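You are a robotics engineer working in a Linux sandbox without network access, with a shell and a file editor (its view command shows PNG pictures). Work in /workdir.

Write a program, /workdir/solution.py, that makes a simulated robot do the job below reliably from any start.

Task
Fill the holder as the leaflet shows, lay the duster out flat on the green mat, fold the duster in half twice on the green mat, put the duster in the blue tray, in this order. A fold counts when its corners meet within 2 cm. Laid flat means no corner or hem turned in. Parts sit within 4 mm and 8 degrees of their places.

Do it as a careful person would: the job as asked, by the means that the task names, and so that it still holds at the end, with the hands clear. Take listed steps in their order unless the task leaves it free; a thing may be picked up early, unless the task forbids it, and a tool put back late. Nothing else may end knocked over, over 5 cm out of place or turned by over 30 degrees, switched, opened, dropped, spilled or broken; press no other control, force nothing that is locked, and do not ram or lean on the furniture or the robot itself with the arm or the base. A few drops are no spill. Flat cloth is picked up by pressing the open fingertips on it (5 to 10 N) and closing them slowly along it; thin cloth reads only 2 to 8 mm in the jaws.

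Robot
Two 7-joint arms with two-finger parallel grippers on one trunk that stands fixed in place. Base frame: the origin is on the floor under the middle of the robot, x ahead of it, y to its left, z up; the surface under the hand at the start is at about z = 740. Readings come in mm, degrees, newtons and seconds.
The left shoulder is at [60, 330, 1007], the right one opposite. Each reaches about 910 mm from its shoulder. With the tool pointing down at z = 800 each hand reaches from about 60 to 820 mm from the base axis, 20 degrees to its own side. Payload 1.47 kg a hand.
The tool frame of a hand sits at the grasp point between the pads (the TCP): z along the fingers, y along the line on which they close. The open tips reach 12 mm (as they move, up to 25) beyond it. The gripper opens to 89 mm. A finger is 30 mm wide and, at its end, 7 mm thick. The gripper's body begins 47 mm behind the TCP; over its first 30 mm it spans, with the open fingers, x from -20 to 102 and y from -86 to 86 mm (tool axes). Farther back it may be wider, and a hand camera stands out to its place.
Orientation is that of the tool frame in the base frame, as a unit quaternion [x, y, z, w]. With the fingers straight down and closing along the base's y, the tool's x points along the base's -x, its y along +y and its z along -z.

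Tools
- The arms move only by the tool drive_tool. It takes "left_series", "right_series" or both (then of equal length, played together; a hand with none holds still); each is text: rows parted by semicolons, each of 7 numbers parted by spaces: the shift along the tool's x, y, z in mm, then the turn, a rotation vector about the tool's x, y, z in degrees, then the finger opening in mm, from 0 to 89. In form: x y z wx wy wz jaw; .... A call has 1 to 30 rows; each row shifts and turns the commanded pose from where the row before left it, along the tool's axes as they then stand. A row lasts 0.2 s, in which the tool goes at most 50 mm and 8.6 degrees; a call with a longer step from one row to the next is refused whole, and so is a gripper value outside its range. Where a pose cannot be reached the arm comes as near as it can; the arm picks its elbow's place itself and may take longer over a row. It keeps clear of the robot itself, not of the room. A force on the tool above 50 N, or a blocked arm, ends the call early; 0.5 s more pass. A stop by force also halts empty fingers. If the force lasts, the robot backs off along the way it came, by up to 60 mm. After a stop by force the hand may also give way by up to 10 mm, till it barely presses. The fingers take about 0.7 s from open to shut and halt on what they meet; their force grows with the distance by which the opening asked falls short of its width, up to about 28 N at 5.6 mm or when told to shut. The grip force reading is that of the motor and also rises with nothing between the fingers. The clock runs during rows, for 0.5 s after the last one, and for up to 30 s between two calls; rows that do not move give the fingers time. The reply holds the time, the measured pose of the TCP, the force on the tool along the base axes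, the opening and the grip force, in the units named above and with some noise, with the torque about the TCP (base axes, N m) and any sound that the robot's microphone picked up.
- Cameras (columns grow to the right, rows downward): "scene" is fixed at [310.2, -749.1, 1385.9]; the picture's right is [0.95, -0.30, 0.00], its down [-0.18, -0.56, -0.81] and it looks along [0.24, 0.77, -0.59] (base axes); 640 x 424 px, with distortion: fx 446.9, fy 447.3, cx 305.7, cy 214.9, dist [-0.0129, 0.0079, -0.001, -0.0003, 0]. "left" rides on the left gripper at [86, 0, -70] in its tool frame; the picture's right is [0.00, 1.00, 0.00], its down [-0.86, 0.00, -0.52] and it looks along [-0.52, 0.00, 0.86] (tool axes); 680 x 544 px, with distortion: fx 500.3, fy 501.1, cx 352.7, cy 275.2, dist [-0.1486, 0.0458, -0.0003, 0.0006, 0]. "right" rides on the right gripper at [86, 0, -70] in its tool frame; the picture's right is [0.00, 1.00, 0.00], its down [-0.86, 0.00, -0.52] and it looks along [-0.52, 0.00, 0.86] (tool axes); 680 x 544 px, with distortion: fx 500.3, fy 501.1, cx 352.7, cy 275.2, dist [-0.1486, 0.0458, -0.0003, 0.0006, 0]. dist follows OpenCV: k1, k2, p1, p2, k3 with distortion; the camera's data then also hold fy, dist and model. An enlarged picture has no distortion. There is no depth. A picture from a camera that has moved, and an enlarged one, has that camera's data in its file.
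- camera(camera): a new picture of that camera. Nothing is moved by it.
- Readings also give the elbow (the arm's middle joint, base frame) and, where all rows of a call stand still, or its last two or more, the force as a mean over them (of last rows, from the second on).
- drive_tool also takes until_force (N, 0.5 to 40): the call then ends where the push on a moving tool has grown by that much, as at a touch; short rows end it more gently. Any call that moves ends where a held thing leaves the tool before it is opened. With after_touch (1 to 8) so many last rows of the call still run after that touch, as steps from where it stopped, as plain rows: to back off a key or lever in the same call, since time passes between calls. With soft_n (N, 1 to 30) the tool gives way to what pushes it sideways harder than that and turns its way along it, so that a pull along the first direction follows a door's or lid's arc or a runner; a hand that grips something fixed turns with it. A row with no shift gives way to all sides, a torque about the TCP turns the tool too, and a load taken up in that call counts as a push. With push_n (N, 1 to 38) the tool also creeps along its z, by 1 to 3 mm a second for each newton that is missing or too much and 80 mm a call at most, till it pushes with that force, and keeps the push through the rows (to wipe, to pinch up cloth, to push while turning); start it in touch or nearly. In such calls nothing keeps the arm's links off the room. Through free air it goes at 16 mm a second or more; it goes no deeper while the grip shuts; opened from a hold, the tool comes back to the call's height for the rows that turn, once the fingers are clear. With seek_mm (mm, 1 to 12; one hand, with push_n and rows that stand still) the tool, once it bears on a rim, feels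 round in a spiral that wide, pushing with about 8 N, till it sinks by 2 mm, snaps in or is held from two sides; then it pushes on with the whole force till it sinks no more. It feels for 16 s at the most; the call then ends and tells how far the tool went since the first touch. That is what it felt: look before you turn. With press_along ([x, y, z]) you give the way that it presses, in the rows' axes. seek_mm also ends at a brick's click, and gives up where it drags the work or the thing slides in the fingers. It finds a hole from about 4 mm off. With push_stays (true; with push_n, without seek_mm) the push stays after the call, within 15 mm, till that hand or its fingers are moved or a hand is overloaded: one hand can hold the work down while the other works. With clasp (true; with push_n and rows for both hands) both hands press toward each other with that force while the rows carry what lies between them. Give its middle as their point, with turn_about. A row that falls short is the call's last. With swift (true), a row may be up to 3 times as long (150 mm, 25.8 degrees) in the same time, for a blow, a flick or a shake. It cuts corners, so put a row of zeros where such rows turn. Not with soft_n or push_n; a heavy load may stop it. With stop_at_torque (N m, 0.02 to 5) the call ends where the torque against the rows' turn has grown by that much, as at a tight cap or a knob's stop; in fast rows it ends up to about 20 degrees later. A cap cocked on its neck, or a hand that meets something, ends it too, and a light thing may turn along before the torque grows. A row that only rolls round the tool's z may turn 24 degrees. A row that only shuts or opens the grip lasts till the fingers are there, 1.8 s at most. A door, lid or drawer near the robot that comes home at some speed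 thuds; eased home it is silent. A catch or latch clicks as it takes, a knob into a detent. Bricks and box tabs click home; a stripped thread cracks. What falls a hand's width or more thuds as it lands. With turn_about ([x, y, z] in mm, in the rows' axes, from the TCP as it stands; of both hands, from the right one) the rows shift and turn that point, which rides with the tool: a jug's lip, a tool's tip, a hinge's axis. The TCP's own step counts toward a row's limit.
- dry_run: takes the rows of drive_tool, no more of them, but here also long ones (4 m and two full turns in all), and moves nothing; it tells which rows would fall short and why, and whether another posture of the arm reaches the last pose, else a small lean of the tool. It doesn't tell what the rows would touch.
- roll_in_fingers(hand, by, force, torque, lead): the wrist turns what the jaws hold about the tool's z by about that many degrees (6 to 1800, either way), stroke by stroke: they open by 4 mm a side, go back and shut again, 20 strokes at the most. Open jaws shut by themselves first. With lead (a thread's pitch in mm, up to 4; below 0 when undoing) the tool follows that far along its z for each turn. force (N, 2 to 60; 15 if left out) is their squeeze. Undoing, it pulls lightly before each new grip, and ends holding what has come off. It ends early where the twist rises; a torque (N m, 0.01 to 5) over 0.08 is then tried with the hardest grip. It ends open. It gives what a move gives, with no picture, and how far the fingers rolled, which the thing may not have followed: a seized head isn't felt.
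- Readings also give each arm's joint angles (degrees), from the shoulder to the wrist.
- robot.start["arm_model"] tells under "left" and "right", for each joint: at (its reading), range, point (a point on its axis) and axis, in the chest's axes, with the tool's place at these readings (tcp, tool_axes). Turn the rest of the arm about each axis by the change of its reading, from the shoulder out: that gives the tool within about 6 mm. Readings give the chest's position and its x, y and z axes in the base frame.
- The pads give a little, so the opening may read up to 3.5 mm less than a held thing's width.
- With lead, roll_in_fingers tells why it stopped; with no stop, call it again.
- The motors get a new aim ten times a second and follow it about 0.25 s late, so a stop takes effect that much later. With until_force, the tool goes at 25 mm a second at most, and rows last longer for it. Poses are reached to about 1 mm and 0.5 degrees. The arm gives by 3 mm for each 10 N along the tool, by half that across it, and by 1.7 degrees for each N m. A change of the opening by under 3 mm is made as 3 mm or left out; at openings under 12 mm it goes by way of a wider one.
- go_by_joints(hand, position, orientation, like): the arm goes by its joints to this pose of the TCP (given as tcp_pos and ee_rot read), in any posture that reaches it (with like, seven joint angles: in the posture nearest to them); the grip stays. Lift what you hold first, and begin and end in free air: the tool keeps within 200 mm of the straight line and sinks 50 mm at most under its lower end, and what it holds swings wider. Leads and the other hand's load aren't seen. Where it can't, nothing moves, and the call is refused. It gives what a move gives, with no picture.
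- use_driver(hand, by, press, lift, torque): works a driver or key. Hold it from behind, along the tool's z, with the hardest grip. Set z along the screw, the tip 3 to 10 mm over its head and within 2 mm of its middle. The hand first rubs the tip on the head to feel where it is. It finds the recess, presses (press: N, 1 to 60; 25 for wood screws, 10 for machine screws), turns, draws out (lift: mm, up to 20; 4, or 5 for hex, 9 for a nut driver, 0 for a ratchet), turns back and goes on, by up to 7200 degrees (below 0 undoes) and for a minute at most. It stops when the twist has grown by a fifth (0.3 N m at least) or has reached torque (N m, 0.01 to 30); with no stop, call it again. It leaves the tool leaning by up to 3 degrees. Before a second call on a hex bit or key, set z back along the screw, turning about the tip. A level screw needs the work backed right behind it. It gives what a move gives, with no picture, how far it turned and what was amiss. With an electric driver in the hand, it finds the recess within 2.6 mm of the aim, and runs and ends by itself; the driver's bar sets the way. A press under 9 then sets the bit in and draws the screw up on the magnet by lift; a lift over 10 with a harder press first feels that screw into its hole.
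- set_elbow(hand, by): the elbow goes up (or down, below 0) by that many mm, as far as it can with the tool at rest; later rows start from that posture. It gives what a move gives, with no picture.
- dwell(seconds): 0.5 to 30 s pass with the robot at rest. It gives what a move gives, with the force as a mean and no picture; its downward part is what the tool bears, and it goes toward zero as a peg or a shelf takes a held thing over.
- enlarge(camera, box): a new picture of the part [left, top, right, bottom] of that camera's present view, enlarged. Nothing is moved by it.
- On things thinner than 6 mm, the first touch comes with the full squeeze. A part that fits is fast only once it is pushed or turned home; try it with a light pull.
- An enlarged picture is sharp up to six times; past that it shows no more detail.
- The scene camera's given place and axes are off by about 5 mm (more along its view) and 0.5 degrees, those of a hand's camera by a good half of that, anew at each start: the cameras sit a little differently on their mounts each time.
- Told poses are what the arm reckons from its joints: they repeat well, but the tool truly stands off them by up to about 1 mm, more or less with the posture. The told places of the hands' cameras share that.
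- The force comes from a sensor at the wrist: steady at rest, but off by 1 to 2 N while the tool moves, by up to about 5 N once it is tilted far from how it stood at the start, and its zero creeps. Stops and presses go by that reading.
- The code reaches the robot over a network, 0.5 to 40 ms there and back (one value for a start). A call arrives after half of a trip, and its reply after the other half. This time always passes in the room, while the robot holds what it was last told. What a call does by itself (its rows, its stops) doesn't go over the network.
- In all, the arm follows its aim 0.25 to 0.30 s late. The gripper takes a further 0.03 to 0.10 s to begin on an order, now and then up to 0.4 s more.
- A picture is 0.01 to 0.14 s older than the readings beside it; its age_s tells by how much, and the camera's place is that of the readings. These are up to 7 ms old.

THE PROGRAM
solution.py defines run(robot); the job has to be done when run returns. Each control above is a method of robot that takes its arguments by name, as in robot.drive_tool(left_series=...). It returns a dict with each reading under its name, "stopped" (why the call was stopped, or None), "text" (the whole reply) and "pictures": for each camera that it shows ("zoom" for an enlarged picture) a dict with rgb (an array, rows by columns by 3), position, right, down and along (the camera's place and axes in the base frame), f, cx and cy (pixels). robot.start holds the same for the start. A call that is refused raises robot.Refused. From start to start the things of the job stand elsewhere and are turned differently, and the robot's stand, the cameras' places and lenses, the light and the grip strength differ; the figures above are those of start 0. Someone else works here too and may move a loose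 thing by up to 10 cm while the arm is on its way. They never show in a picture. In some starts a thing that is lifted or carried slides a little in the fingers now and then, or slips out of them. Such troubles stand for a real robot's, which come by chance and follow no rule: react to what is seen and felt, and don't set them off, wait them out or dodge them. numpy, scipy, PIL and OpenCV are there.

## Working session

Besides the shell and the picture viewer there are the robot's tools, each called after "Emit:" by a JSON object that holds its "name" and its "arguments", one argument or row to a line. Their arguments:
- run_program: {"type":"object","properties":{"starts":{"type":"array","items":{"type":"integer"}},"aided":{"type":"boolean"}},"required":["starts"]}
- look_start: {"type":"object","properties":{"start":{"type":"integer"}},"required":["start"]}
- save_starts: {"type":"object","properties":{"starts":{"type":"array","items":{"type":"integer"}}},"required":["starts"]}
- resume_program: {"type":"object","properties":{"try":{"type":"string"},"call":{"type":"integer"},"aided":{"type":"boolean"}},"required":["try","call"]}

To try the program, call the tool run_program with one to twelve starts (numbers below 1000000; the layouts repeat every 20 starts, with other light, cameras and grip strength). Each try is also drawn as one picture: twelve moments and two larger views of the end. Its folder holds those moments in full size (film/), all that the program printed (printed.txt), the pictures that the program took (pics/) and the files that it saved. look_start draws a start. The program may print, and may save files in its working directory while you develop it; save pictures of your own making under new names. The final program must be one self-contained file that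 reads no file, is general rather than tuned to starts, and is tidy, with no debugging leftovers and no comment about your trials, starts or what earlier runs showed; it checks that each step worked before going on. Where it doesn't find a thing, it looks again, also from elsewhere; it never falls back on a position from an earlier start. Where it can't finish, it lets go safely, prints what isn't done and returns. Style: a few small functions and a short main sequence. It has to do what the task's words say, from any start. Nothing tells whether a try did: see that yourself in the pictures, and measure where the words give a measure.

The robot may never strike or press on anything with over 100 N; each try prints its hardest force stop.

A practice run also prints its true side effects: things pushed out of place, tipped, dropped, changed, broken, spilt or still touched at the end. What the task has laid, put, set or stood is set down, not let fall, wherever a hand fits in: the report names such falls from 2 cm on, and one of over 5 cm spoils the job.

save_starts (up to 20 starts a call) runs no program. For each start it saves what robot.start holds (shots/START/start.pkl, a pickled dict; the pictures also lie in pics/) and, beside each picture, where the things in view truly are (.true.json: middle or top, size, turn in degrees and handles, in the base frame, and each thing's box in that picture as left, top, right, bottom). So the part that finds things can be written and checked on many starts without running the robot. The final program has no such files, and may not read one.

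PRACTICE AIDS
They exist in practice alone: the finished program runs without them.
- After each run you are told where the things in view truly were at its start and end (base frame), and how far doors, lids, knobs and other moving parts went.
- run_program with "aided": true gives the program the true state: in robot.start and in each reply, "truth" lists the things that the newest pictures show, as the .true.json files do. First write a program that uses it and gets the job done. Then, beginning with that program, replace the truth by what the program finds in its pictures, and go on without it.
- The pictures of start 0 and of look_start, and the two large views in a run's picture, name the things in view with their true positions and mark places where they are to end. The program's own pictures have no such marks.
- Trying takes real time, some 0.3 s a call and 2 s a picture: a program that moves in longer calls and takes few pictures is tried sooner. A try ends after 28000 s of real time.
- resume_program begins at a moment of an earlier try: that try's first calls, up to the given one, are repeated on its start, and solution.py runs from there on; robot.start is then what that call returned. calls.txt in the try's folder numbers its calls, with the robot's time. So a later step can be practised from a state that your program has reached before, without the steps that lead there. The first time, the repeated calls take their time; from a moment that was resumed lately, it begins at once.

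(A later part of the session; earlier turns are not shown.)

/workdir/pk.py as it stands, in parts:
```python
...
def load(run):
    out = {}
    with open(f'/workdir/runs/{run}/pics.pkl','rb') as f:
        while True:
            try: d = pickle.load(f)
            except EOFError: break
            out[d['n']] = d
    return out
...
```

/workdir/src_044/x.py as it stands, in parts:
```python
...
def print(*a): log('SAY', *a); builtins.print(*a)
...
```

```bash
cd /workdir; sed -n 320,425p src/5_cloth.py; cat src/6_main.py
```

```text
    if outside(bounds, corners_of(getattr(after, name))).max() > 0:
        return np.inf, name, way, None, None
    place = at_height(flat.centre - way * (flat.size[quarter % 2] / 2 + 28), TABLE_Z + 10)
    obstacles, jaw = table.obstacles(), min(70, flat.size[1 - quarter % 2] - 22)
    obstacles[obstacles[:, 2] > HOLDER_Z + 5] -= 15 * way
    cost, pose, hand = cheapest((*easy_pose(hand, place, bearing(way) + flip, obstacles, LEANS[:3], jaw), hand)
                                for hand, flip in product(SIDE, (0, 180)))
    return plan_place(after)[0] + max(0, cost - 60), name, way, hand, Pinch(cost, pose, jaw)


def make_room(arms, table):
    """Where the tray or the holder leaves too little of the mat for the duster, slide it aside by a little."""
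    look_at_tray(arms, table)
    before, _ = plan_place(table)
    if before > 60 and not table.nudged:
        after, name, way, hand, push = cheapest(plan_nudge(table, *how) for how in product(("tray", "holder"), range(4)))
        if after < before - 25 and approach(arms, {hand: push}, 40):
            if arms.move({hand: push.pose}, speed=25, until_force=4):
                arms.shift([hand], (NUDGE + 13) * way, speed=20, until_force=12)
            arms.shift([hand], -15 * way, speed=60)
            withdraw(arms, [hand])
            table.nudged = True
            look_at_tray(arms, table)
            fill_holder(arms, table)


def corner_pinches(hand, corner, point, line, obstacles):
    """The ways to pinch a corner at a point, into a pleat that runs about along a line."""
    for flip, turn in product((0, 180), (0, -25, 25, -50, 50)):
        cost, pose = easy_pose(hand, point, line + flip + turn, obstacles, LEANS)
        across = tool_axes(pose)[:, 1]
        yield Pinch(cost + abs(turn) / 2, pose, BITE, 0.45 * BITE * across * (across @ heading(corner.inward)))


def trail_path(table, hand, pose):
    """The cost and the poses of a way to lift the duster with one hand and trail it across the mat."""
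    obstacles, place, side = table.obstacles(), laying_place(table), SIDE[hand]
    way = [at_height(fingertips(pose), 940)]
    way += [place + [x, 50 + side * y, z] for x, y, z in ((-20, -170, 360), (-35, 150, 35), (-35, 175, 10))]
    costs, path = zip(*(easy_pose(hand, point, side * 90, obstacles) for point in way))
    return max(costs), [shifted(pose, max(0, 900 - pose[2]) * UP), *path]


def trail_across(arms, table, hand):
    arms.move({hand: trail_path(table, hand, arms.pose(hand))[1]}, speed=140)
    release(arms, [hand], 20 * heading(SIDE[hand] * 90))
    table.duster, table.trailed = laying_place(table), heading(SIDE[hand] * 90)


def drag_out(arms, table, corner):
    """Lift the duster by one corner and trail it across the mat; tell whether that was tried."""
    obstacles, point = table.obstacles(), corner.tip + 12 * heading(corner.inward)
    _, hand, pinch = cheapest((pinch.cost - 15 * side, hand, pinch) for hand, side in SIDE.items()
                              for pinch in corner_pinches(hand, corner, point, corner.inward, obstacles))
    if pinch.cost > 100 or not approach(arms, {hand: pinch}, 45):
        return False
    if take_cloth(arms, {hand: pinch}):
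        trail_across(arms, table, hand)
    return True


def salvage(arms, table):
    """If the duster hangs from a hand where it should lie, trail it onto the mat; tell whether it did."""
    for hand in holding(arms, SIDE):
        if fingertips(arms.pose(hand))[2] > CLOTH_Z + 40:
            release(arms, [other(hand)])
            arms.travel({other(hand): arms.rest_pose(other(hand))})
            trail_across(arms, table, hand)
            return True
    return False


def abreast(table, yaws, middle, width, jaw=BITE):
    """The cost and the poses of the hands side by side, with their fingertips a width apart."""
    obstacles = table.obstacles()
    places = {hand: middle + [0, side * width / 2, 0] for hand, side in SIDE.items()}
    plans = {hand: easy_pose(hand, place, yaws[hand], walled(obstacles, place, places[other(hand)]), jaw=jaw)
             for hand, place in places.items()}
    return sum(plan[0] for plan in plans.values()), {hand: plan[1] for hand, plan in plans.items()}


def arm_gap(hand, place, partner):
    """How near the arm that reaches for a place passes by the other hand."""
    return length(np.linspace(shoulder(hand), place, 30)[:-6, :2] - partner[:2]).min()


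def plan_spread(table, cloth, pair, deep):
    """The cost, the pinches, the turn that brings the hands abreast and the way to trail, for a left and a right corner.

    An open duster is trailed so that it turns over: what the pinches have bent under then lies on top.
    """
    line = unit(pair[0].tip - pair[1].tip)
    points = {hand: corner.tip + (34 if deep and corner.angle > 68 else 8) * heading(corner.inward) - 9 * side * line
              for (hand, side), corner in zip(SIDE.items(), pair)}
    turn = wrap(90 - bearing(points["left"] - points["right"]))
    way = np.sign((cloth.centre - pair[0].tip) @ np.cross(line, UP)) if openness(cloth) > 0.62 else 1
    if abs(turn) > 100:
        return np.inf, None, turn, way
    obstacles, place = table.obstacles(), laying_place(table)
    cost, pinches = abs(turn) / 4 + 25 * (way < 0), {}
    for (hand, side), corner in zip(SIDE.items(), pair):
        options, crowd = [], walled(obstacles, points[hand], points[other(hand)])
        for pinch in corner_pinches(hand, corner, points[hand], bearing(line), crowd):
            landing = place + np.array([way, side, 0]) * (DUSTER / 2 - 20)
            putting, end = easy_pose(hand, landing, pinch.pose[3] + turn, obstacles)
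            options.append((pinch.cost + min(putting, 60) + strain(hand, end) + turn_cost(hand, [pinch.pose, end]), pinch))


# ---------------------------------------------------------------- the job

STEPS = ["fill the holder", "lay the duster flat", "fold it once", "fold it twice", "put it in the tray"]


def in_tray(table, cloth):
    return outside(table.tray, cloth.outline).max() < 2


def fold_checked(arms, table, cloth, how, slack):
    """Fold the duster, again if it was not picked up; give how it lies, or None if its corners do not meet."""
    size = np.array([DUSTER / 2, DUSTER * round(2 * openness(cloth)) / 2])
    for _ in range(3):
        before = cloth
        fold(arms, table, cloth, how)
        cloth = look_at_cloth(arms, table)
        if not lies_alike(before, cloth):
            break
    return cloth if misfit(cloth, size) < slack and lies_clear(table, cloth) else None


def put_away_checked(arms, table, cloth, slack):
    """Bring the duster into the tray, again if it fell short; tell whether it lies there still folded."""
    for level in (7, 5, 2, 0):
        put_away(arms, table, cloth, level)
        cloth = look_at_cloth(arms, table)
        if misfit(cloth, (DUSTER / 2, DUSTER / 2)) > slack:
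            break
        if in_tray(table, cloth):
            return True
    return False


def attempt(arms, table, chance, slack, done):
    """Go through the steps in their order, noting each that has worked, till one has not."""
    fill_holder(arms, table)
    done[:] = STEPS[:1]
    cloth = lay_flat(arms, table, chance)
    done[:] = STEPS[:2]
    for how in FOLDS:
        cloth = fold_checked(arms, table, cloth, how, slack)
        if cloth is None:
            return
        done.append(STEPS[len(done)])
    if put_away_checked(arms, table, cloth, slack):
        done[:] = STEPS if holder_is_full(arms, table) else []


def stand_clear(arms):
    """Set down whatever is still held, and take the hands out of the way."""
    for hand in holding(arms, SIDE):
        arms.shift([hand], (TABLE_Z - arms.pose(hand)[2]) * UP, speed=25, until_force=3)
        arms.grip([hand], arms.opening(hand) + 20)
    arms.travel({hand: arms.rest_pose(hand) for hand in SIDE})


def run(robot):
    arms, table, chance, done = Arms(robot), Table(), np.random.default_rng(0), []
    reason = "the duster's corners would not stay together"
    try:
        for slack in (0, 0, 2, 4, 8, 20):
            if done != STEPS:
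                attempt(arms, table, chance, slack, done)
    except (Unfinished, robot.Refused) as trouble:
        reason = trouble
    with suppress(robot.Refused):
        stand_clear(arms)
    print("All done." if done == STEPS else f"Not done ({reason}): {', '.join(STEPS[len(done):])}.")
```

```bash
cd /workdir; cat src/dev.py; for f in x y p q q_turn; do echo "#### $f"; cat src/$f.py; done; cat s2.sh z.sh
```

```text
# ================================================================ DEV HOOKS
import pickle, time, builtins, functools
np.set_printoptions(suppress=True, linewidth=250, precision=1)
class Dev:
    t0 = time.time(); truth = {}; n = 0; clock = 0; calls = 0; arms = None; limit = 1e9
def fmt(v):
    if isinstance(v, Picture): return 'pic%d' % v.n
    if isinstance(v, Part): return v.name
    if isinstance(v, (float, np.floating)): return '%.2f' % v
    if isinstance(v, np.ndarray): return str(np.round(v, 2 if np.abs(v).max(initial=0) <= 1 else 1).tolist()).replace(' ', '') if v.size < 20 else 'arr%s' % (v.shape,)
    if isinstance(v, (tuple, list)): return '(' + ' '.join(fmt(x) for x in v[:8]) + ')'
    if isinstance(v, dict): return '{' + ' '.join(fmt(k) + ':' + fmt(x) for k, x in v.items()) + '}'
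    return str(v) if isinstance(v, (str, int, bool, np.bool_, np.integer, type(None))) else '.'
def log(*a):
    with open('log.txt', 'a') as f: builtins.print('%4.0f %5.1f #%d' % (time.time() - Dev.t0, Dev.clock, Dev.calls), *[fmt(x) for x in a], file=f)
class Spy:
    def __init__(s, r):
        s.r = r; s.start = r.start; s.Refused = r.Refused
        for t in r.start.get('truth', []): Dev.truth[t['name']] = t
    def __getattr__(s, name):
        def call(**kw):
            r = getattr(s.r, name)(**kw); Dev.calls += 1
            Dev.clock = r.get('clock', Dev.clock)
            for t in r.get('truth', []): Dev.truth[t['name']] = t
            if name == 'camera': Dev.shot = r['pictures'][kw['camera']]; Dev.hand = kw['camera']
            if name == 'drive_tool':
                extra = {k: str(v)[:110] for k, v in r.items() if k not in ('stopped', 'text', 'clock', 'truth', 'pictures') and not k.startswith(('stop', 'left_', 'right_', 'chest', 'left joints', 'right joints'))}
                for h in SIDE:
                    if h + '_series' in kw:
                        y, p, ro = Rotation.from_matrix(Rotation.from_quat(r[h + '_ee_rot']).as_matrix() * [-1, 1, -1]).as_euler('ZYX', degrees=True)
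                        log('  mv', h[0], np.array([*r[h + '_tcp_pos'], y, -p, ro]), 'F', np.array(r[h + '_force']), 'w', r[h + '_opening'], 'q', np.round(r[h + '_joint angles']).astype(int), *[k for k in kw if 'series' not in k])
                st = r['stopped'] or ''
                if 'as much as was asked' in st: log('  mv touch')
                elif st: log('  STOP', st[:200])
                if extra: log('  NOTE', *[k[:5] + v[v.find(': '):][:70] for k, v in extra.items()])
            return r
        return call
_look = Arms.look
def look(self, hand):
    p = _look(self, hand); Dev.n += 1; p.n = Dev.n
    shot = dict(Dev.shot); shot['rgb'] = cv2.imencode('.jpg', shot['rgb'][:, :, ::-1], [cv2.IMWRITE_JPEG_QUALITY, 97, cv2.IMWRITE_JPEG_SAMPLING_FACTOR, cv2.IMWRITE_JPEG_SAMPLING_FACTOR_444])[1]
    with open('pics.pkl', 'ab') as f: pickle.dump(dict(n=p.n, hand=hand, shot=shot, white=self.white[hand], pose=self.pose(hand), jaw=self.opening(hand), truth=dict(Dev.truth), clock=Dev.clock), f)
    return p
Arms.look = look
def trace(*names):
    for name in names:
        owner, _, attr = name.rpartition('.')
        f = getattr(globals()[owner], attr) if owner else globals().get(name)
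        if f is None: continue
        def g(*a, _f=f, _n=attr, **k):
            r = _f(*a, **k); log(_n, *[x for x in a if not isinstance(x, (Arms, Table))], '->', r); return r
        if owner: setattr(globals()[owner], attr, g)
        else: globals()[name] = g
def snap(arms, centre, half=200):
    if not hasattr(Dev, 'sc'): Dev.sc = arms.robot.start.get('pictures', {}).get('scene') or arms.robot.camera(camera='scene')['pictures']['scene']
    c = Dev.sc
    q = np.array([c['right'], c['down'], c['along']]) @ (np.array(centre) - c['position'])
    u, v, k = c['cx'] + c['f'] * q[0] / q[2], c['cy'] + c['f'] * q[1] / q[2], half * c['f'] / q[2]
    try: arms.robot.enlarge(camera='scene', box=[int(max(0, u - 1.5 * k)), int(max(0, v - k)), int(min(640, u + 1.5 * k)), int(min(424, v + k))])
    except arms.robot.Refused: pass
def true_cloth(tag=''):
    d = Dev.truth.get('duster')
    if not d: return
    c = np.array(d['own_corners'])
    log('TRUE', tag, c.astype(int), 'open', d['lies_open'], 'top', d['top_z'], 'sides', length(c - np.roll(c, -1, 0)).round().astype(int))
    return c
trace('fit_flat', 'take', 'see_held', 'see_hole', 'insert', 'seat', 'turn_up', 'holder_is_full', 'Table.see_tray', 'misfit', 'lies_clear', 'in_tray', 'Table.see_holder', 'Table.see_part', 'pinch_up', 'approach', )
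def act(name):
    f = globals()[name]
    def g(arms, *a, **k):
        n = Dev.calls; log('>>', name)
        if name == 'fold' and a[2] is FOLDS[0]: closeup(arms, a[0], a[1], a[1].frame)
        r = f(arms, *a, **k); Dev.last = name
        log('ACT' if Dev.calls > n else 'ACT no' if name == 'wipe' else 'skip', name + (str(np.argmin(length(hem_spots(a[1]) - a[2]))) if name == 'wipe' else '*' if name == 'spread' and a[3] else ('_first' if a[2] is FOLDS[0] else '_second') if name == 'fold' else ''), r); return r
    globals()[name] = g
for name in ('spread', 'wipe', 'drag_out', 'fold', 'put_away'): act(name)
_lac = look_at_cloth
def look_at_cloth(arms, table, *a, **k):
    cloth = _lac(arms, table, *a, **k); own = true_cloth()
    log('SEEN p%d' % Dev.n, 'area', openness(cloth), 'flaws', flaws(cloth).round().astype(int), 'dents', dents(cloth).round().astype(int), 'edges', length(edges_of(cloth.frame)).round().astype(int), 'frame', cloth.frame[:, :2].round().astype(int))
    if getattr(Dev, 'last', '') in ('fold', 'put_away'): closeup(arms, table, cloth, cloth.frame); Dev.last = ''
    if time.time() - Dev.t0 > Dev.limit: raise Unfinished('dev time')
    return cloth
def held_log(name):
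    f = globals()[name]
    def g(arms, hands, *a, **k):
        log('HELD', [arms.opening(h) for h in hands], int(length(span(arms))) if len(hands) == 2 else '', '-' if a and a[0][0] < -0.5 else '')
        return f(arms, hands, *a, **k)
    globals()[name] = g
_po0 = pinch_once
def pinch_once(arms, pinches, *a):
    _po0(arms, pinches, *a)
    if len(pinches) == 1 and length(span(arms)) < 125: log('SAY', 'pinch', *[arms.opening(h) for h in pinches])
held_log('release'); held_log('tip_over')
_hm = hands_meet
def hands_meet(poses, jaws):
    r = _hm(poses, jaws)
    if r: log('NOTE guard', poses['left'][-1], poses['right'][-1])
    return r
def closeup(arms, table, cloth, points):
    hand = Dev.hand
    p = Picture(Dev.shot, arms.white[hand], arms.pose(hand), 89); px = p.pixels(np.array(points))
    lo, hi = np.maximum(px.min(0) - 25, 0).astype(int), np.minimum(px.max(0) + 25, [679, 543]).astype(int)
    try: arms.robot.enlarge(camera=hand, box=[*lo.tolist(), *hi.tolist()])
    except arms.robot.Refused: pass
def see(arms, table):
    return look_at_cloth(arms, table)
def resumed(robot):
    arms = Arms(Spy(robot)); t = Table(); arms.robot.camera(camera='scene'); T = Dev.truth
    t.mat = Flat(at_height(T['green mat']['top'], 742), 0, MAT_SIZE)
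    t.holder = Flat(at_height(T['wooden holder']['centre'], 768), T['wooden holder']['yaw'], HOLDER_SIZE)
    t.tray = Flat(at_height(T['blue tray'].get('centre') or T['blue tray']['top'], 760), T['blue tray']['yaw'], TRAY_SIZE)
    t.seated = set(PARTS); t.duster = np.array(T['duster']['centre']); log('HOLDER DONE')
    return arms, t
def peek(arms, hand):
    arms.robot.enlarge(camera=hand, box=[130, 150, 570, 543]); snap(arms, fingertips(arms.pose(hand)) - 30 * UP, 80)
#### x
_run = run
def run(robot):
    Dev.limit = 2000
    try: _run(Spy(robot))
    except Exception:
        import traceback; log(traceback.format_exc()[-700:])
    log('DONE')
def print(*a): log('SAY', *a); builtins.print(*a)
_lf = lay_flat
def lay_flat(*a):
    log('HOLDER DONE'); return _lf(*a)
_wp = wipe
def wipe(*a):
    TUNE['wipe'] = 45 * (Dev.n % 2); return _wp(*a)
#### y
def run(robot):
    arms, table = resumed(robot)
    try:
        cloth = look_at_cloth(arms, table)
        for how in FOLDS[0 if openness(cloth) > .7 else 1:]:
            fold(arms, table, cloth, how); cloth = see(arms, table)
    except Exception:
        import traceback; log(traceback.format_exc()[-600:])
    log('DONE')
def state(arms, tag, half=90):
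    c = np.mean([fingertips(arms.pose(h)) for h in SIDE], axis=0)
    snap(arms, c - min(50, c[2] - 760) * UP, half)
    d = np.array(Dev.truth['duster']['own_corners'])
    log('SAY', tag, (d - c).round().astype(int), [arms.opening(h) for h in SIDE])
_sw = swing_abreast
def swing_abreast(arms, middle, *a):
    if length(span(arms)) > 170: return _sw(arms, middle, *a)
    arms.shift(SIDE, 130 * UP, speed=100); state(arms, 'hang')
    lifted = poses_of(arms, SIDE); turn, tip = a
    start = np.mean([fingertips(pose) for pose in lifted.values()], axis=0)
    way = [carried(lifted, start + share * (middle - start), share * turn, share * tip) for share in np.linspace(0, 1, 7)]
    arms.move({hand: [poses[hand] for poses in way] for hand in SIDE}, speed=140, settle=1)
_to = tip_over
def tip_over(arms, *a):
    _to(arms, *a)
_po = pinch_once
def pinch_once(arms, pinches, *a):
    h = next(iter(pinches)); near = len(pinches) == 1 and holding(arms, [other(h)])
    if near: state(arms, 'before', 70)
    _po(arms, pinches, *a)
    if near: state(arms, 'after', 70)
#### p
RNG = np.random.default_rng(); V = dict(n=0)
def corner_side(cloth): return np.sign(np.mean(Dev.truth['duster']['own_corners'], axis=0)[1] - cloth.centre[1])
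def tow(arms, table, cloth, kind):
    side = corner_side(cloth); k = 3 if kind != 'side' else 2 if side > 0 else 0
    edge, outward = hem_spots(cloth)[4 + k], np.cross(unit(edges_of(cloth.frame)[k]), UP)
    if kind == 'hem': edge = edge + 42 * side * unit(edges_of(cloth.frame)[3])
    obstacles, plans = table.obstacles(), []
    for hand, flip in product(SIDE, (-90, 90)):
        grasp = tip_pose(edge - 8 * outward, bearing(outward) + flip, 0, 0)
        path = [shifted(grasp, a * outward + b * UP) for a, b in ((-5, 35), (25, 35), (50, 15), (60, 8))]
        plans.append((max(strain(hand, p) + crowding(p, BITE, obstacles) for p in [grasp, *path]), hand, grasp, path))
    cost, hand, grasp, path = cheapest(plans)
    if cost < 150 and approach(arms, {hand: Pinch(0, grasp, BITE)}, 25):
        for level in (5, 2):
            arms.move({hand: shifted(grasp, 20 * UP)}, jaw=BITE, settle=2)
            arms.move({hand: shifted(grasp, (MAT_Z + level - CLOTH_Z) * UP)}, speed=25, until_force=2)
            slide_fingers(arms, {hand: -11 * outward})
            arms.shift([hand], 18 * UP, speed=60)
            if holding(arms, [hand]): break
        log('SAY', 'pinch', arms.opening(hand))
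        if holding(arms, [hand]): arms.move({hand: path}, speed=70)
        tip_over(arms, [hand], outward)
        log('ACT', 'put_' + kind, None); Dev.last = 'fold'
def probe(arms, table, cloth):
    side = corner_side(cloth); k = 1 if side > 0 else 2; f = cloth.frame
    c, u, v = f[k], unit(f[k ^ 1] - f[k]), unit(f[3 - k] - f[k])
    hand = 'left' if c[1] > 0 else 'right'
    axes = tool_axes((180, 15, -15 * side)); point = [-14 * np.sign(axes[2, 0]), -6 * np.sign(axes[2, 1]), tip_reach(0)]
    own = (np.array(Dev.truth['duster']['own_corners']) - c) @ np.array([u, v, UP]).T
    zs = []
    for n, m in enumerate((60, 40, 28, 22, 18, 14, 10, 6, 2, -8)):
        pose = pose_with(point, c + m * (u + v), 180, 15, -15 * side)
        if n == 0 and not approach(arms, {hand: Pinch(0, pose, 0)}, 25): return
        arms.move({hand: [shifted(arms.pose(hand), (pose[2] + 16 - arms.pose(hand)[2]) * UP), shifted(pose, 16 * UP), shifted(pose, 3 * UP)]}, speed=80)
        arms.press_down(hand, 4, 6)
        zs.append(arms.pose(hand)[2] - pose[2] + 4)
    log('SAY', 'Z', np.array(zs) - zs[-1], own[np.argsort(own[:, 2]), :2].round().astype(int))
    withdraw(arms, [hand])
_pd = pinch_doubled
def pinch_doubled(arms, pinches):
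    if V['n'] == 0: return _pd(arms, pinches)
    near, far = sorted(pinches, key=lambda hand: pinches[hand].pose[0])
    inward = unit(at_height(pinches[far].pose[:3] - pinches[near].pose[:3], 0))
    arms.move({far: way_out(far, arms.pose(far))[:1] + [shifted(way_out(far, arms.pose(far))[1], [0, 80 * SIDE[far], 0])]})
    for along in (85, 42):
        p = pinches[near]._replace(pose=shifted(pinches[near].pose, along * inward), bite=30)
        arms.move({near: shifted(p.pose, 26 * UP)}, jaw=30)
        arms.move({near: [shifted(p.pose, 14 * UP), shifted(p.pose, -16 * UP)]}, speed=25, until_force=3)
        rub_fingers(arms, {near: p}); log('SAY', 'pinch', arms.opening(near))
        arms.shift([near], 5 * UP, speed=60); arms.grip([near], 30); arms.shift([near], 22 * UP)
    arms.move({near: shifted(pinches[near].pose, 30 * UP)})
    arms.move({far: way_out(far, pinches[far].pose)[::-1] + [shifted(pinches[far].pose, 30 * UP)]})
    return _pd(arms, {h: p._replace(bite=26) for h, p in pinches.items()})
def run(robot):
    Dev.limit = LIMIT
    try:
        if RESUME: arms, table = resumed(robot)
        else:
            arms, table = Arms(Spy(robot)), Table(); fill_holder(arms, table); log('HOLDER DONE')
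        chance = np.random.default_rng(0)
        while True:
            if RESUME: cloth = see(arms, table)
            else: cloth = fold_checked(arms, table, lay_flat(arms, table, chance), FOLDS[0], 4)
            if cloth is None: continue
            V['n'] = 1 if RESUME else int(RNG.integers(2)); log('SAY', 'N%d' % V['n'])
            fold(arms, table, cloth, FOLDS[1]); cloth = see(arms, table)
            for n, kind in enumerate(RNG.permutation(['mid', 'hem', 'side'])[:2]):
                own = np.array(Dev.truth['duster']['own_corners'])
                if length(own - own[:, None]).max() > 60: break
                tow(arms, table, cloth, str(kind)); cloth = see(arms, table)
                if n == 0: probe(arms, table, cloth)
            if RESUME: break
    except Exception:
        import traceback; log(traceback.format_exc()[-500:])
    log('DONE')
RESUME, LIMIT = True, 2300
#### q
def state(arms, tag, half=60, hand=None):
    c = np.mean([fingertips(arms.pose(h)) for h in ([hand] if hand else SIDE)], axis=0)
    snap(arms, c - min(50, c[2] - 760) * UP, half)
    d = np.array(Dev.truth['duster']['own_corners'])
    log('SAY', tag, (d - c).round().astype(int), [arms.opening(h) for h in SIDE])
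def tilted(poses, angle):
    middle = np.mean([fingertips(pose) for pose in poses.values()], axis=0)
    rotation = Rotation.from_euler("x", angle, degrees=True).as_matrix()
    return {hand: pose_of(middle + rotation @ (pose[:3] - middle), rotation @ tool_axes(pose)) for hand, pose in poses.items()}
_sw = swing_abreast
def swing_abreast(arms, middle, turn, tip=0):
    arms.shift(SIDE, 190 * UP, speed=100); state(arms, 'hang', 150)
    lifted = poses_of(arms, SIDE)
    for angle in (25, 0, -18, 0):
        arms.move(tilted(lifted, angle), settle=2); state(arms, 'tilt%d' % angle, 150)
    arms.move({h: [tilted(lifted, a)[h] for a in (13, -9, 6, -3, 0)] for h in SIDE}, settle=2); state(arms, 'annealed', 150)
    arms.move({h: [shifted(lifted[h], [0, a, 0]) for a in (45, -45, 45, -40, 35, -30, 25, -20, 10, 0)] for h in SIDE}, speed=245, settle=4); state(arms, 'shaken', 150)
    start = np.mean([fingertips(pose) for pose in lifted.values()], axis=0)
    way = [carried(lifted, start + share * (middle - start), share * turn, share * tip) for share in np.linspace(0, 1, 7)]
    arms.move({hand: [poses[hand] for poses in way] for hand in SIDE}, speed=140, settle=1)
def run(robot):
    arms, table = resumed(robot)
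    try:
        cloth = look_at_cloth(arms, table)
        TUNE['over'] = 36
        fold(arms, table, cloth, FOLDS[0]); cloth = see(arms, table)
        f = cloth.frame; hand = 'right'
        for share, inset, lean in ((0.5, 20, 20), (0.2, 20, 20), (0.8, 20, 20), (0.35, 0, 0), (0.65, 0, 0)):
            p = Pinch(0, tip_pose(f[1] + share * (f[2] - f[1]) + [inset, 0, 0], 180, -lean, 0), 36)
            approach(arms, {hand: p}, 20); pinch_once(arms, {hand: p})
            arms.robot.enlarge(camera=hand, box=[130, 200, 570, 543]); log('SAY', share, arms.opening(hand), true_cloth().astype(int))
            arms.shift([hand], -24 * UP, speed=25, until_force=3); rub_fingers(arms, {hand: p}, 42); arms.shift([hand], 30 * UP)
    except Exception:
        import traceback; log(traceback.format_exc()[-600:])
    log('DONE')
#### q_turn
P = dict(d=30, out=6, roll1=0, peak=85, z=9, brush=30, bz=2, press=6.5, depth=24)
def cs(arms, tag, at=None, half=70):
    c = np.mean([fingertips(arms.pose(h)) for h in SIDE], axis=0) if at is None else at
    snap(arms, c, half)
    log('SAY', tag, np.array(Dev.truth['duster']['own_corners']).astype(int), [arms.opening(h) for h in SIDE])
def rolled(pose, axis, angle, place):
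    R = Rotation.from_rotvec(axis * angle, degrees=True).as_matrix()
    return tip_pose(place, *pose_of(place, R @ tool_axes(pose))[3:])
def turn_over(arms, table, cloth):
    FL, NL, NR, FR = cloth.frame
    u, line = unit(NL + FL - NR - FR), unit(FR - NR)
    wf, wn = unit(u - line), unit(u + line)
    bite = P['d'] + P['out']
    goals = [FL - P['d'] * wn, NL - P['depth'] * wf - 15 * wn]
    obstacles, plans = table.obstacles(), []
    for far, near in permutations(SIDE):
      for f1, f2 in product((0, 180), repeat=2):
        pinches = {far: Pinch(0, tip_pose(FR + (P['d'] - bite / 2) * wf, bearing(wn) + f1, 0, 0), bite, bite / 2 * wf),
                   near: Pinch(0, tip_pose(NR + (P['depth'] - 15) * wn, bearing(wn) + f2, 0, 0), 2 * P['depth'] + 12)}
        g = {h: shifted(p.pose, p.drift) for h, p in pinches.items()}
        gap = clearance(g['left'], 32, gripper_points(g['right'], 32))
        paths = {}
        for h, goal in zip((far, near), goals):
            s = fingertips(g[h])
            paths[h] = [rolled(g[h], np.cross(UP, line), 14 if h == far else -12, s + k * (goal - s) + up * UP) for k, up in ((0.12, 0.45 * P['peak']), (0.4, P['peak']), (0.6, P['peak']), (0.9, 0.4 * P['peak']), (1, P['z']))]
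        cost = sum(max(strain(h, p) + crowding(p, bite, obstacles) for p in [g[h], *paths[h]]) + turn_cost(h, [g[h], *paths[h]]) for h in SIDE)
        plans.append((cost + 100 * (f1 + 180 - f2 > 0) * 0 + 1000 * (tool_axes(g[far])[0, 0] < 0) + 1000 * (tool_axes(g[near])[0, 0] > 0), pinches, paths, gap))
    cost, pinches, paths, gap = cheapest(plans)
    log('SAY', 'cost', [int(p[0]) for p in plans], [int(p[3]) for p in plans])
    far, near = pinches
    if not approach(arms, {far: pinches[far]}, 30): return
    pinch_once(arms, {far: pinches[far]})
    arms.move({far: rolled(arms.pose(far), np.cross(UP, line), 30, fingertips(arms.pose(far)) - 16 * UP)})
    arms.jaws[near] = pinches[near].bite
    over = shifted(pinches[near].pose, 16 * UP)
    if not arms.move({near: [*way_out(near, shifted(over, [-25, 0, 0]))[::-1], over]}): return
    pinch_once(arms, {near: pinches[near]})
    cs(arms, 'pinched')
    arms.move({h: p[:2] for h, p in paths.items()}, speed=90)
    cs(arms, 'mid', half=110)
    arms.move({h: p[2:] for h, p in paths.items()}, speed=90)
    cs(arms, 'end')
    arms.grip(SIDE, 20, steps=3)
    cs(arms, 'opened')
    arms.shift(SIDE, u * P['brush'] + P['bz'] * UP, speed=50)
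    cs(arms, 'brushed')
    withdraw(arms, SIDE)
def run(robot):
    arms, table = resumed(robot)
    try:
        cloth = look_at_cloth(arms, table)
        turn_over(arms, table, cloth); Dev.last = 'fold'; log('ACT', 'fold_second', None); cloth = see(arms, table)
    except Exception:
        import traceback; log(traceback.format_exc()[-600:])
    log('DONE')
#!/bin/bash
cd /workdir; python3 sm.py $1 -q | sed -E 's/ own\[.*//; s/ #[0-9]+ p/ p/; s/!SAY Not done \(dev time.*/T/' | tr '\n' ' ' | sed -E 's/== /\n/g; s/pokes ([0-9]+) seats ([0-9]+) ups ([0-9]+) stops ([0-9]+) notes [0-9]+; end/H\1,\2,\3,\4/g; s/ f\[[^]]*\]//g; s/>fold_first/\n  F1/g; s/>fold_second/\n  F2/g; s/>put_away/\n  PUT/g; s/(\]\]) [0-9]+ p[0-9]+ d\[[^]]*\] e\[[^]]*\] GAP ?[0-9]* ?\[\[[^>s]*\]\]/\1/g; s/>//g'
#!/bin/bash
cd /workdir; rm -f v/a.jpg; d=$(ls -d runs/* | tail -1)
python3 sm.py $(basename $d)
python3 mont.py v/a.jpg ${2:-5} ${3:-300} $(ls $d/pics/*zoom.png | tail -${1:-10}); date
```

View /workdir/v/a.jpg

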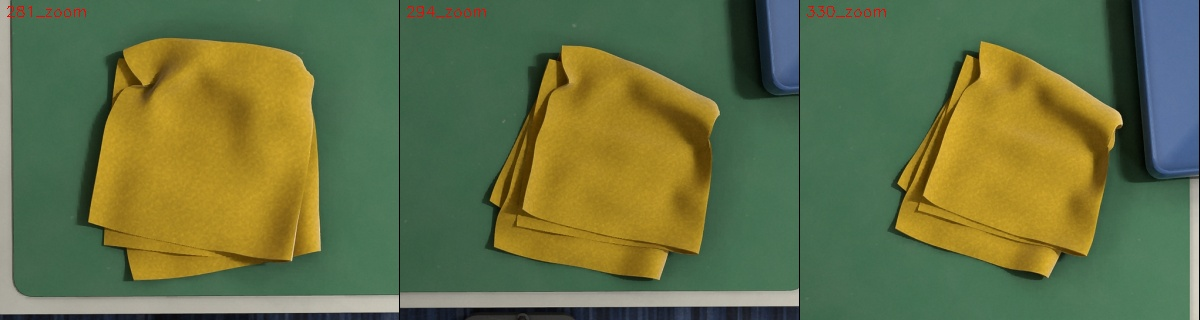

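```bash
cd /workdir; sed -i '/^_wp = wipe/,$d' src/x.py; grep -n "class Table" -A62 src/4_holder.py; grep -n "class Picture" -A52 src/2_vision.py; grep -E "SEEN|TRUE" runs/053*/log.txt | head -3; python3 - <<'E'
import json,glob
for s in range(20):
    T={t['name']:t for t in json.load(open(glob.glob(f'shots/{s}/pics/*scene.true.json')[0]))} if glob.glob(f'shots/{s}/pics/*scene.true.json') else None
    if T: print(s,[(n[:9],[round(v) for v in (T[n].get('centre') or T[n]['top'])[:2]],T[n].get('yaw')) for n in ('green mat','blue tray','wooden holder') if n in T])
E
```

```text
7:class Table:
8-    """Where the rigid things were last seen."""
9-
10-    def __init__(self):
11-        self.mat = self.tray = self.holder = self.duster = None
12-        self.stances = {}
13-        self.seated, self.handled = set(), set()
14-        self.heap = np.zeros((0, 3))
15-        self.trailed = np.zeros(3)
16-        self.goes, self.nudged = 0, False
17-
18-    def hole(self, part):
19-        return self.holder.centre + part.hole * heading(self.holder.yaw)
20-
21-    def stance(self, part):
22-        return Stance(self.hole(part) - HOLE_DEPTH * UP, UP) if part in self.seated else self.stances.get(part)
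23-
24-    def spots(self, centre, half):
25-        """Places on the table round a centre, clear of the duster."""
26-        spots = grid(at_height(centre, MAT_Z), half, 3).reshape(-1, 3)
27-        room, _ = cKDTree(self.heap[:, :2]).query(spots[:, :2])
28-        return spots[(spots[:, 0] > self.near_edge()) & (room > 18)]
29-
30-    def near_edge(self):
31-        return self.mat.centre[0] - MAT_SIZE[0] / 2 - 22
32-
33-    def obstacles(self, but=None):
34-        """A cloud of points on all that the hands must not touch while they handle a part, or else the duster."""
35-        clouds = [self.heap] if but else []
36-        for flat, depth in ((self.holder, 24), (self.tray, 16)):
37-            half = np.divide(flat.size, 2)
38-            block = box_points(((-half[0], half[0]), (-half[1], half[1]), (-depth, 2)), 8)
39-            walls = block[(np.abs(block[:, :2]) > half - 1).any(axis=1) | (flat is self.holder)]
40-            clouds.append(flat.centre + walls @ [heading(flat.yaw), heading(flat.yaw + 90), UP])
41-        for part in PARTS:
42-            stance = self.stance(part)
43-            if stance and part != but:
44-                clouds += [stance.foot + stance.axis * level + ring(stance.axis, 16) * radius
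45-                           for low, high, wide, narrow, _ in part.bands
46-                           for level, radius in np.linspace((low, wide), (high, narrow), int((high - low) / 8) + 2)]
47-        return np.vstack(clouds)
48-
49-    def see_holder(self, pictures):
50-        if self.holder:
51-            search = (self.holder.centre, 130, self.holder.yaw + np.arange(-60, 61, 4))
52-        else:
53-            search = (at_height(self.mat.centre, HOLDER_Z), 390, np.arange(0, 360, 4))
54-        flat, score = find_flat(pictures, "wood", HOLDER_SIZE, *search, holes_of(PARTS))
55-        guesses = [flat, self.holder or flat._replace(yaw=flat.yaw + 180)]
56-        fits = [fit_flat(pictures, "wood", guess, holes_of(set(PARTS) - self.seated)) for guess in guesses]
57-        flat, share = max(fits, key=lambda fit: fit[1])
58-        found = share > 0.25 and (score > 0.3 or bool(self.seated))
59-        self.holder = flat if found else self.holder
60-        return found
61-
62-    def see_square(self, pictures, colour, size, z, rim=np.inf):
63-        flat, score = find_flat(pictures, colour, size, np.array([720, -100, z]), 510, np.arange(-45, 45, 3), rim=rim)
64-        return fit_flat(pictures, colour, flat)[0] if score > 0.55 else None
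65-
66-    def see_tray(self, pictures):
67-        tray = self.see_square(pictures, "blue", TRAY_SIZE, TABLE_Z + 20, 16)
68-        self.tray = tray or self.tray
69-        return tray
47:class Picture:
48-    """A hand camera's picture with its geometry, its colours and the part not hidden by the fingers."""
49-
50-    def __init__(self, shot, white, pose, jaw):
51-        self.eye = np.array(shot["position"])
52-        self.axes = np.array([shot["right"], shot["down"], shot["along"]])
53-        self.focal = np.array([shot["f"], shot.get("fy", shot["f"])])
54-        self.middle = np.array([shot["cx"], shot["cy"]])
55-        self.dist = np.array(shot.get("dist", np.zeros(5)), float)
56-        burnt = ramp(cv2.blur(shot["rgb"].astype(np.float32), (3, 3)), 248, 253)
57-        self.rgb = balanced(shot["rgb"], white, burnt)
58-        self.colours = colour_maps(self.rgb, burnt[..., 1])
59-        self.clear = np.ones(self.rgb.shape[:2], np.float32)
60-        for box in finger_boxes(jaw):
61-            corners = self.pixels(pose[:3] + box_points(box, 100) @ tool_axes(pose).T)
62-            hull = cv2.convexHull(corners.astype(np.int32))
63-            cv2.fillConvexPoly(self.clear, hull, 0)
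64-            cv2.polylines(self.clear, [hull], True, 0, 24)
65-
66-    def pixels(self, points):
67-        local = (points - self.eye) @ self.axes.T
68-        depth = np.maximum(local[..., 2], 1e-3)
69-        x, y = np.clip(local[..., 0] / depth, -2, 2), np.clip(local[..., 1] / depth, -2, 2)
70-        k1, k2, p1, p2, k3 = self.dist
71-        r2 = x * x + y * y
72-        gain = 1 + r2 * (k1 + r2 * (k2 + r2 * k3))
73-        bent = [x * gain + 2 * p1 * x * y + p2 * (r2 + 2 * x * x), y * gain + 2 * p2 * x * y + p1 * (r2 + 2 * y * y)]
74-        return np.stack(bent, axis=-1) * self.focal + self.middle
75-
76-    def on_level(self, point, z):
77-        """Where the line of sight through a point meets the height z."""
78-        return self.eye + (point - self.eye) * (z - self.eye[2]) / (point[2] - self.eye[2])
79-
80-
81-def sample(image, pixels):
82-    return ndimage.map_coordinates(image, [pixels[..., 1], pixels[..., 0]], order=1)
83-
84-
85-def colour_at(pictures, colour, points):
86-    """The mean match of a colour at points, and whether any picture shows them."""
87-    total, count = 0, 0
88-    for picture in pictures:
89-        pixels = picture.pixels(points)
90-        clear = sample(picture.clear, pixels)
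91-        total, count = total + clear * sample(picture.colours[colour], pixels), count + clear
92-    return total / np.maximum(count, 1e-3), count > 0.5
93-
94-
95-def find_edges(picture, pixels, normals, colours, reach):
96-    """Along each outward normal, the offset at which its colour ends, and how clear that edge is."""
97-    offsets = np.arange(-reach - 3, reach + 3.1, 0.5)
98-    lines = pixels[:, None] + offsets[:, None] * normals[:, None]
99-    match = np.zeros(lines.shape[:2])
   6 396.9 #4 TRUE  [[351,123,743],[345,113,746],[351,-155,754],[349,-151,743]] open 0.50 top 761.00 sides [12,268,12,274]
   6 396.9 #4 SEEN p1 area 0.50 flaws [129,129,128,128,-2,132,-4,132] dents [1,7,4,3] edges [138,283,139,276] frame [[484,123],[346,127],[348,-156],[487,-153]]
 402 501.8 #48 TRUE  [[339,41,750],[371,55,743],[377,70,751],[362,61,744]] open 0.28 top 767.00 sides [36,18,19,31]Traceback (most recent call last):
  File "<stdin>", line 3, in <module>
TypeError: string indices must be integers, not 'str'
```

```bash
cd /workdir; python3 - <<'E'
import json,glob
for s in range(20):
    g=glob.glob(f'shots/{s}/pics/*scene*.true.json')
    if not g: continue
    J=json.load(open(g[0])); J=J['things'] if isinstance(J,dict) else J
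    T={t['name']:t for t in J}
    m=T['green mat']['top']
    print(s,[round(v) for v in m[:2]],[(n[:6],[round(v-u) for v,u in zip((T[n].get('centre') or T[n]['top'])[:2],m)],round(T[n].get('yaw'))) for n in ('blue tray','wooden holder') if n in T])
E
grep -n "def mv\|def " sm.py | head; grep -E "ACT fold_first" -A3 runs/044*/log.txt | grep SEEN | sed -E 's/runs.044_//; s/\/log.*frame//' | head -30
```

```text
0 [547, 2] [('blue t', [-56, -304], -92), ('wooden', [188, 38], -109)]
1 [447, 2] [('blue t', [-75, -186], -180), ('wooden', [198, -177], -85)]
2 [497, -148] [('blue t', [-1, -287], -102), ('wooden', [215, -162], 84)]
3 [497, -48] [('blue t', [77, -221], -175), ('wooden', [219, 41], -84)]
4 [447, 52] [('blue t', [-29, -294], -96), ('wooden', [267, -115], -91)]
5 [497, -148] [('blue t', [-42, -294], -84), ('wooden', [211, 33], -90)]
6 [497, -48] [('blue t', [-41, -316], -91), ('wooden', [193, -142], 118)]
7 [397, -98] [('blue t', [33, -273], -89), ('wooden', [161, 193], -83)]
8 [447, 2] [('blue t', [78, -294], -85), ('wooden', [192, 126], 120)]
9 [547, 52] [('blue t', [-24, -297], -90), ('wooden', [198, -193], 102)]
10 [547, 52] [('blue t', [-26, -311], -94), ('wooden', [110, 190], 91)]
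11 [447, -98] [('blue t', [-14, -281], -88), ('wooden', [188, 30], 79)]
12 [547, -98] [('blue t', [-42, -297], -89), ('wooden', [180, 159], 67)]
13 [397, 52] [('blue t', [-50, -301], -84), ('wooden', [183, -93], 47)]
14 [447, -48] [('blue t', [-39, -283], -80), ('wooden', [183, -45], 108)]
15 [497, -98] [('blue t', [-1, -300], -92), ('wooden', [195, -134], 95)]
16 [547, -48] [('blue t', [1, -299], -84), ('wooden', [216, -23], -88)]
17 [547, -48] [('blue t', [48, -301], -89), ('wooden', [221, -23], -86)]
18 [497, -98] [('blue t', [28, -297], -98), ('wooden', [221, -116], -79)]
19 [397, -48] [('blue t', [12, -289], -93), ('wooden', [180, -16], 78)]
```

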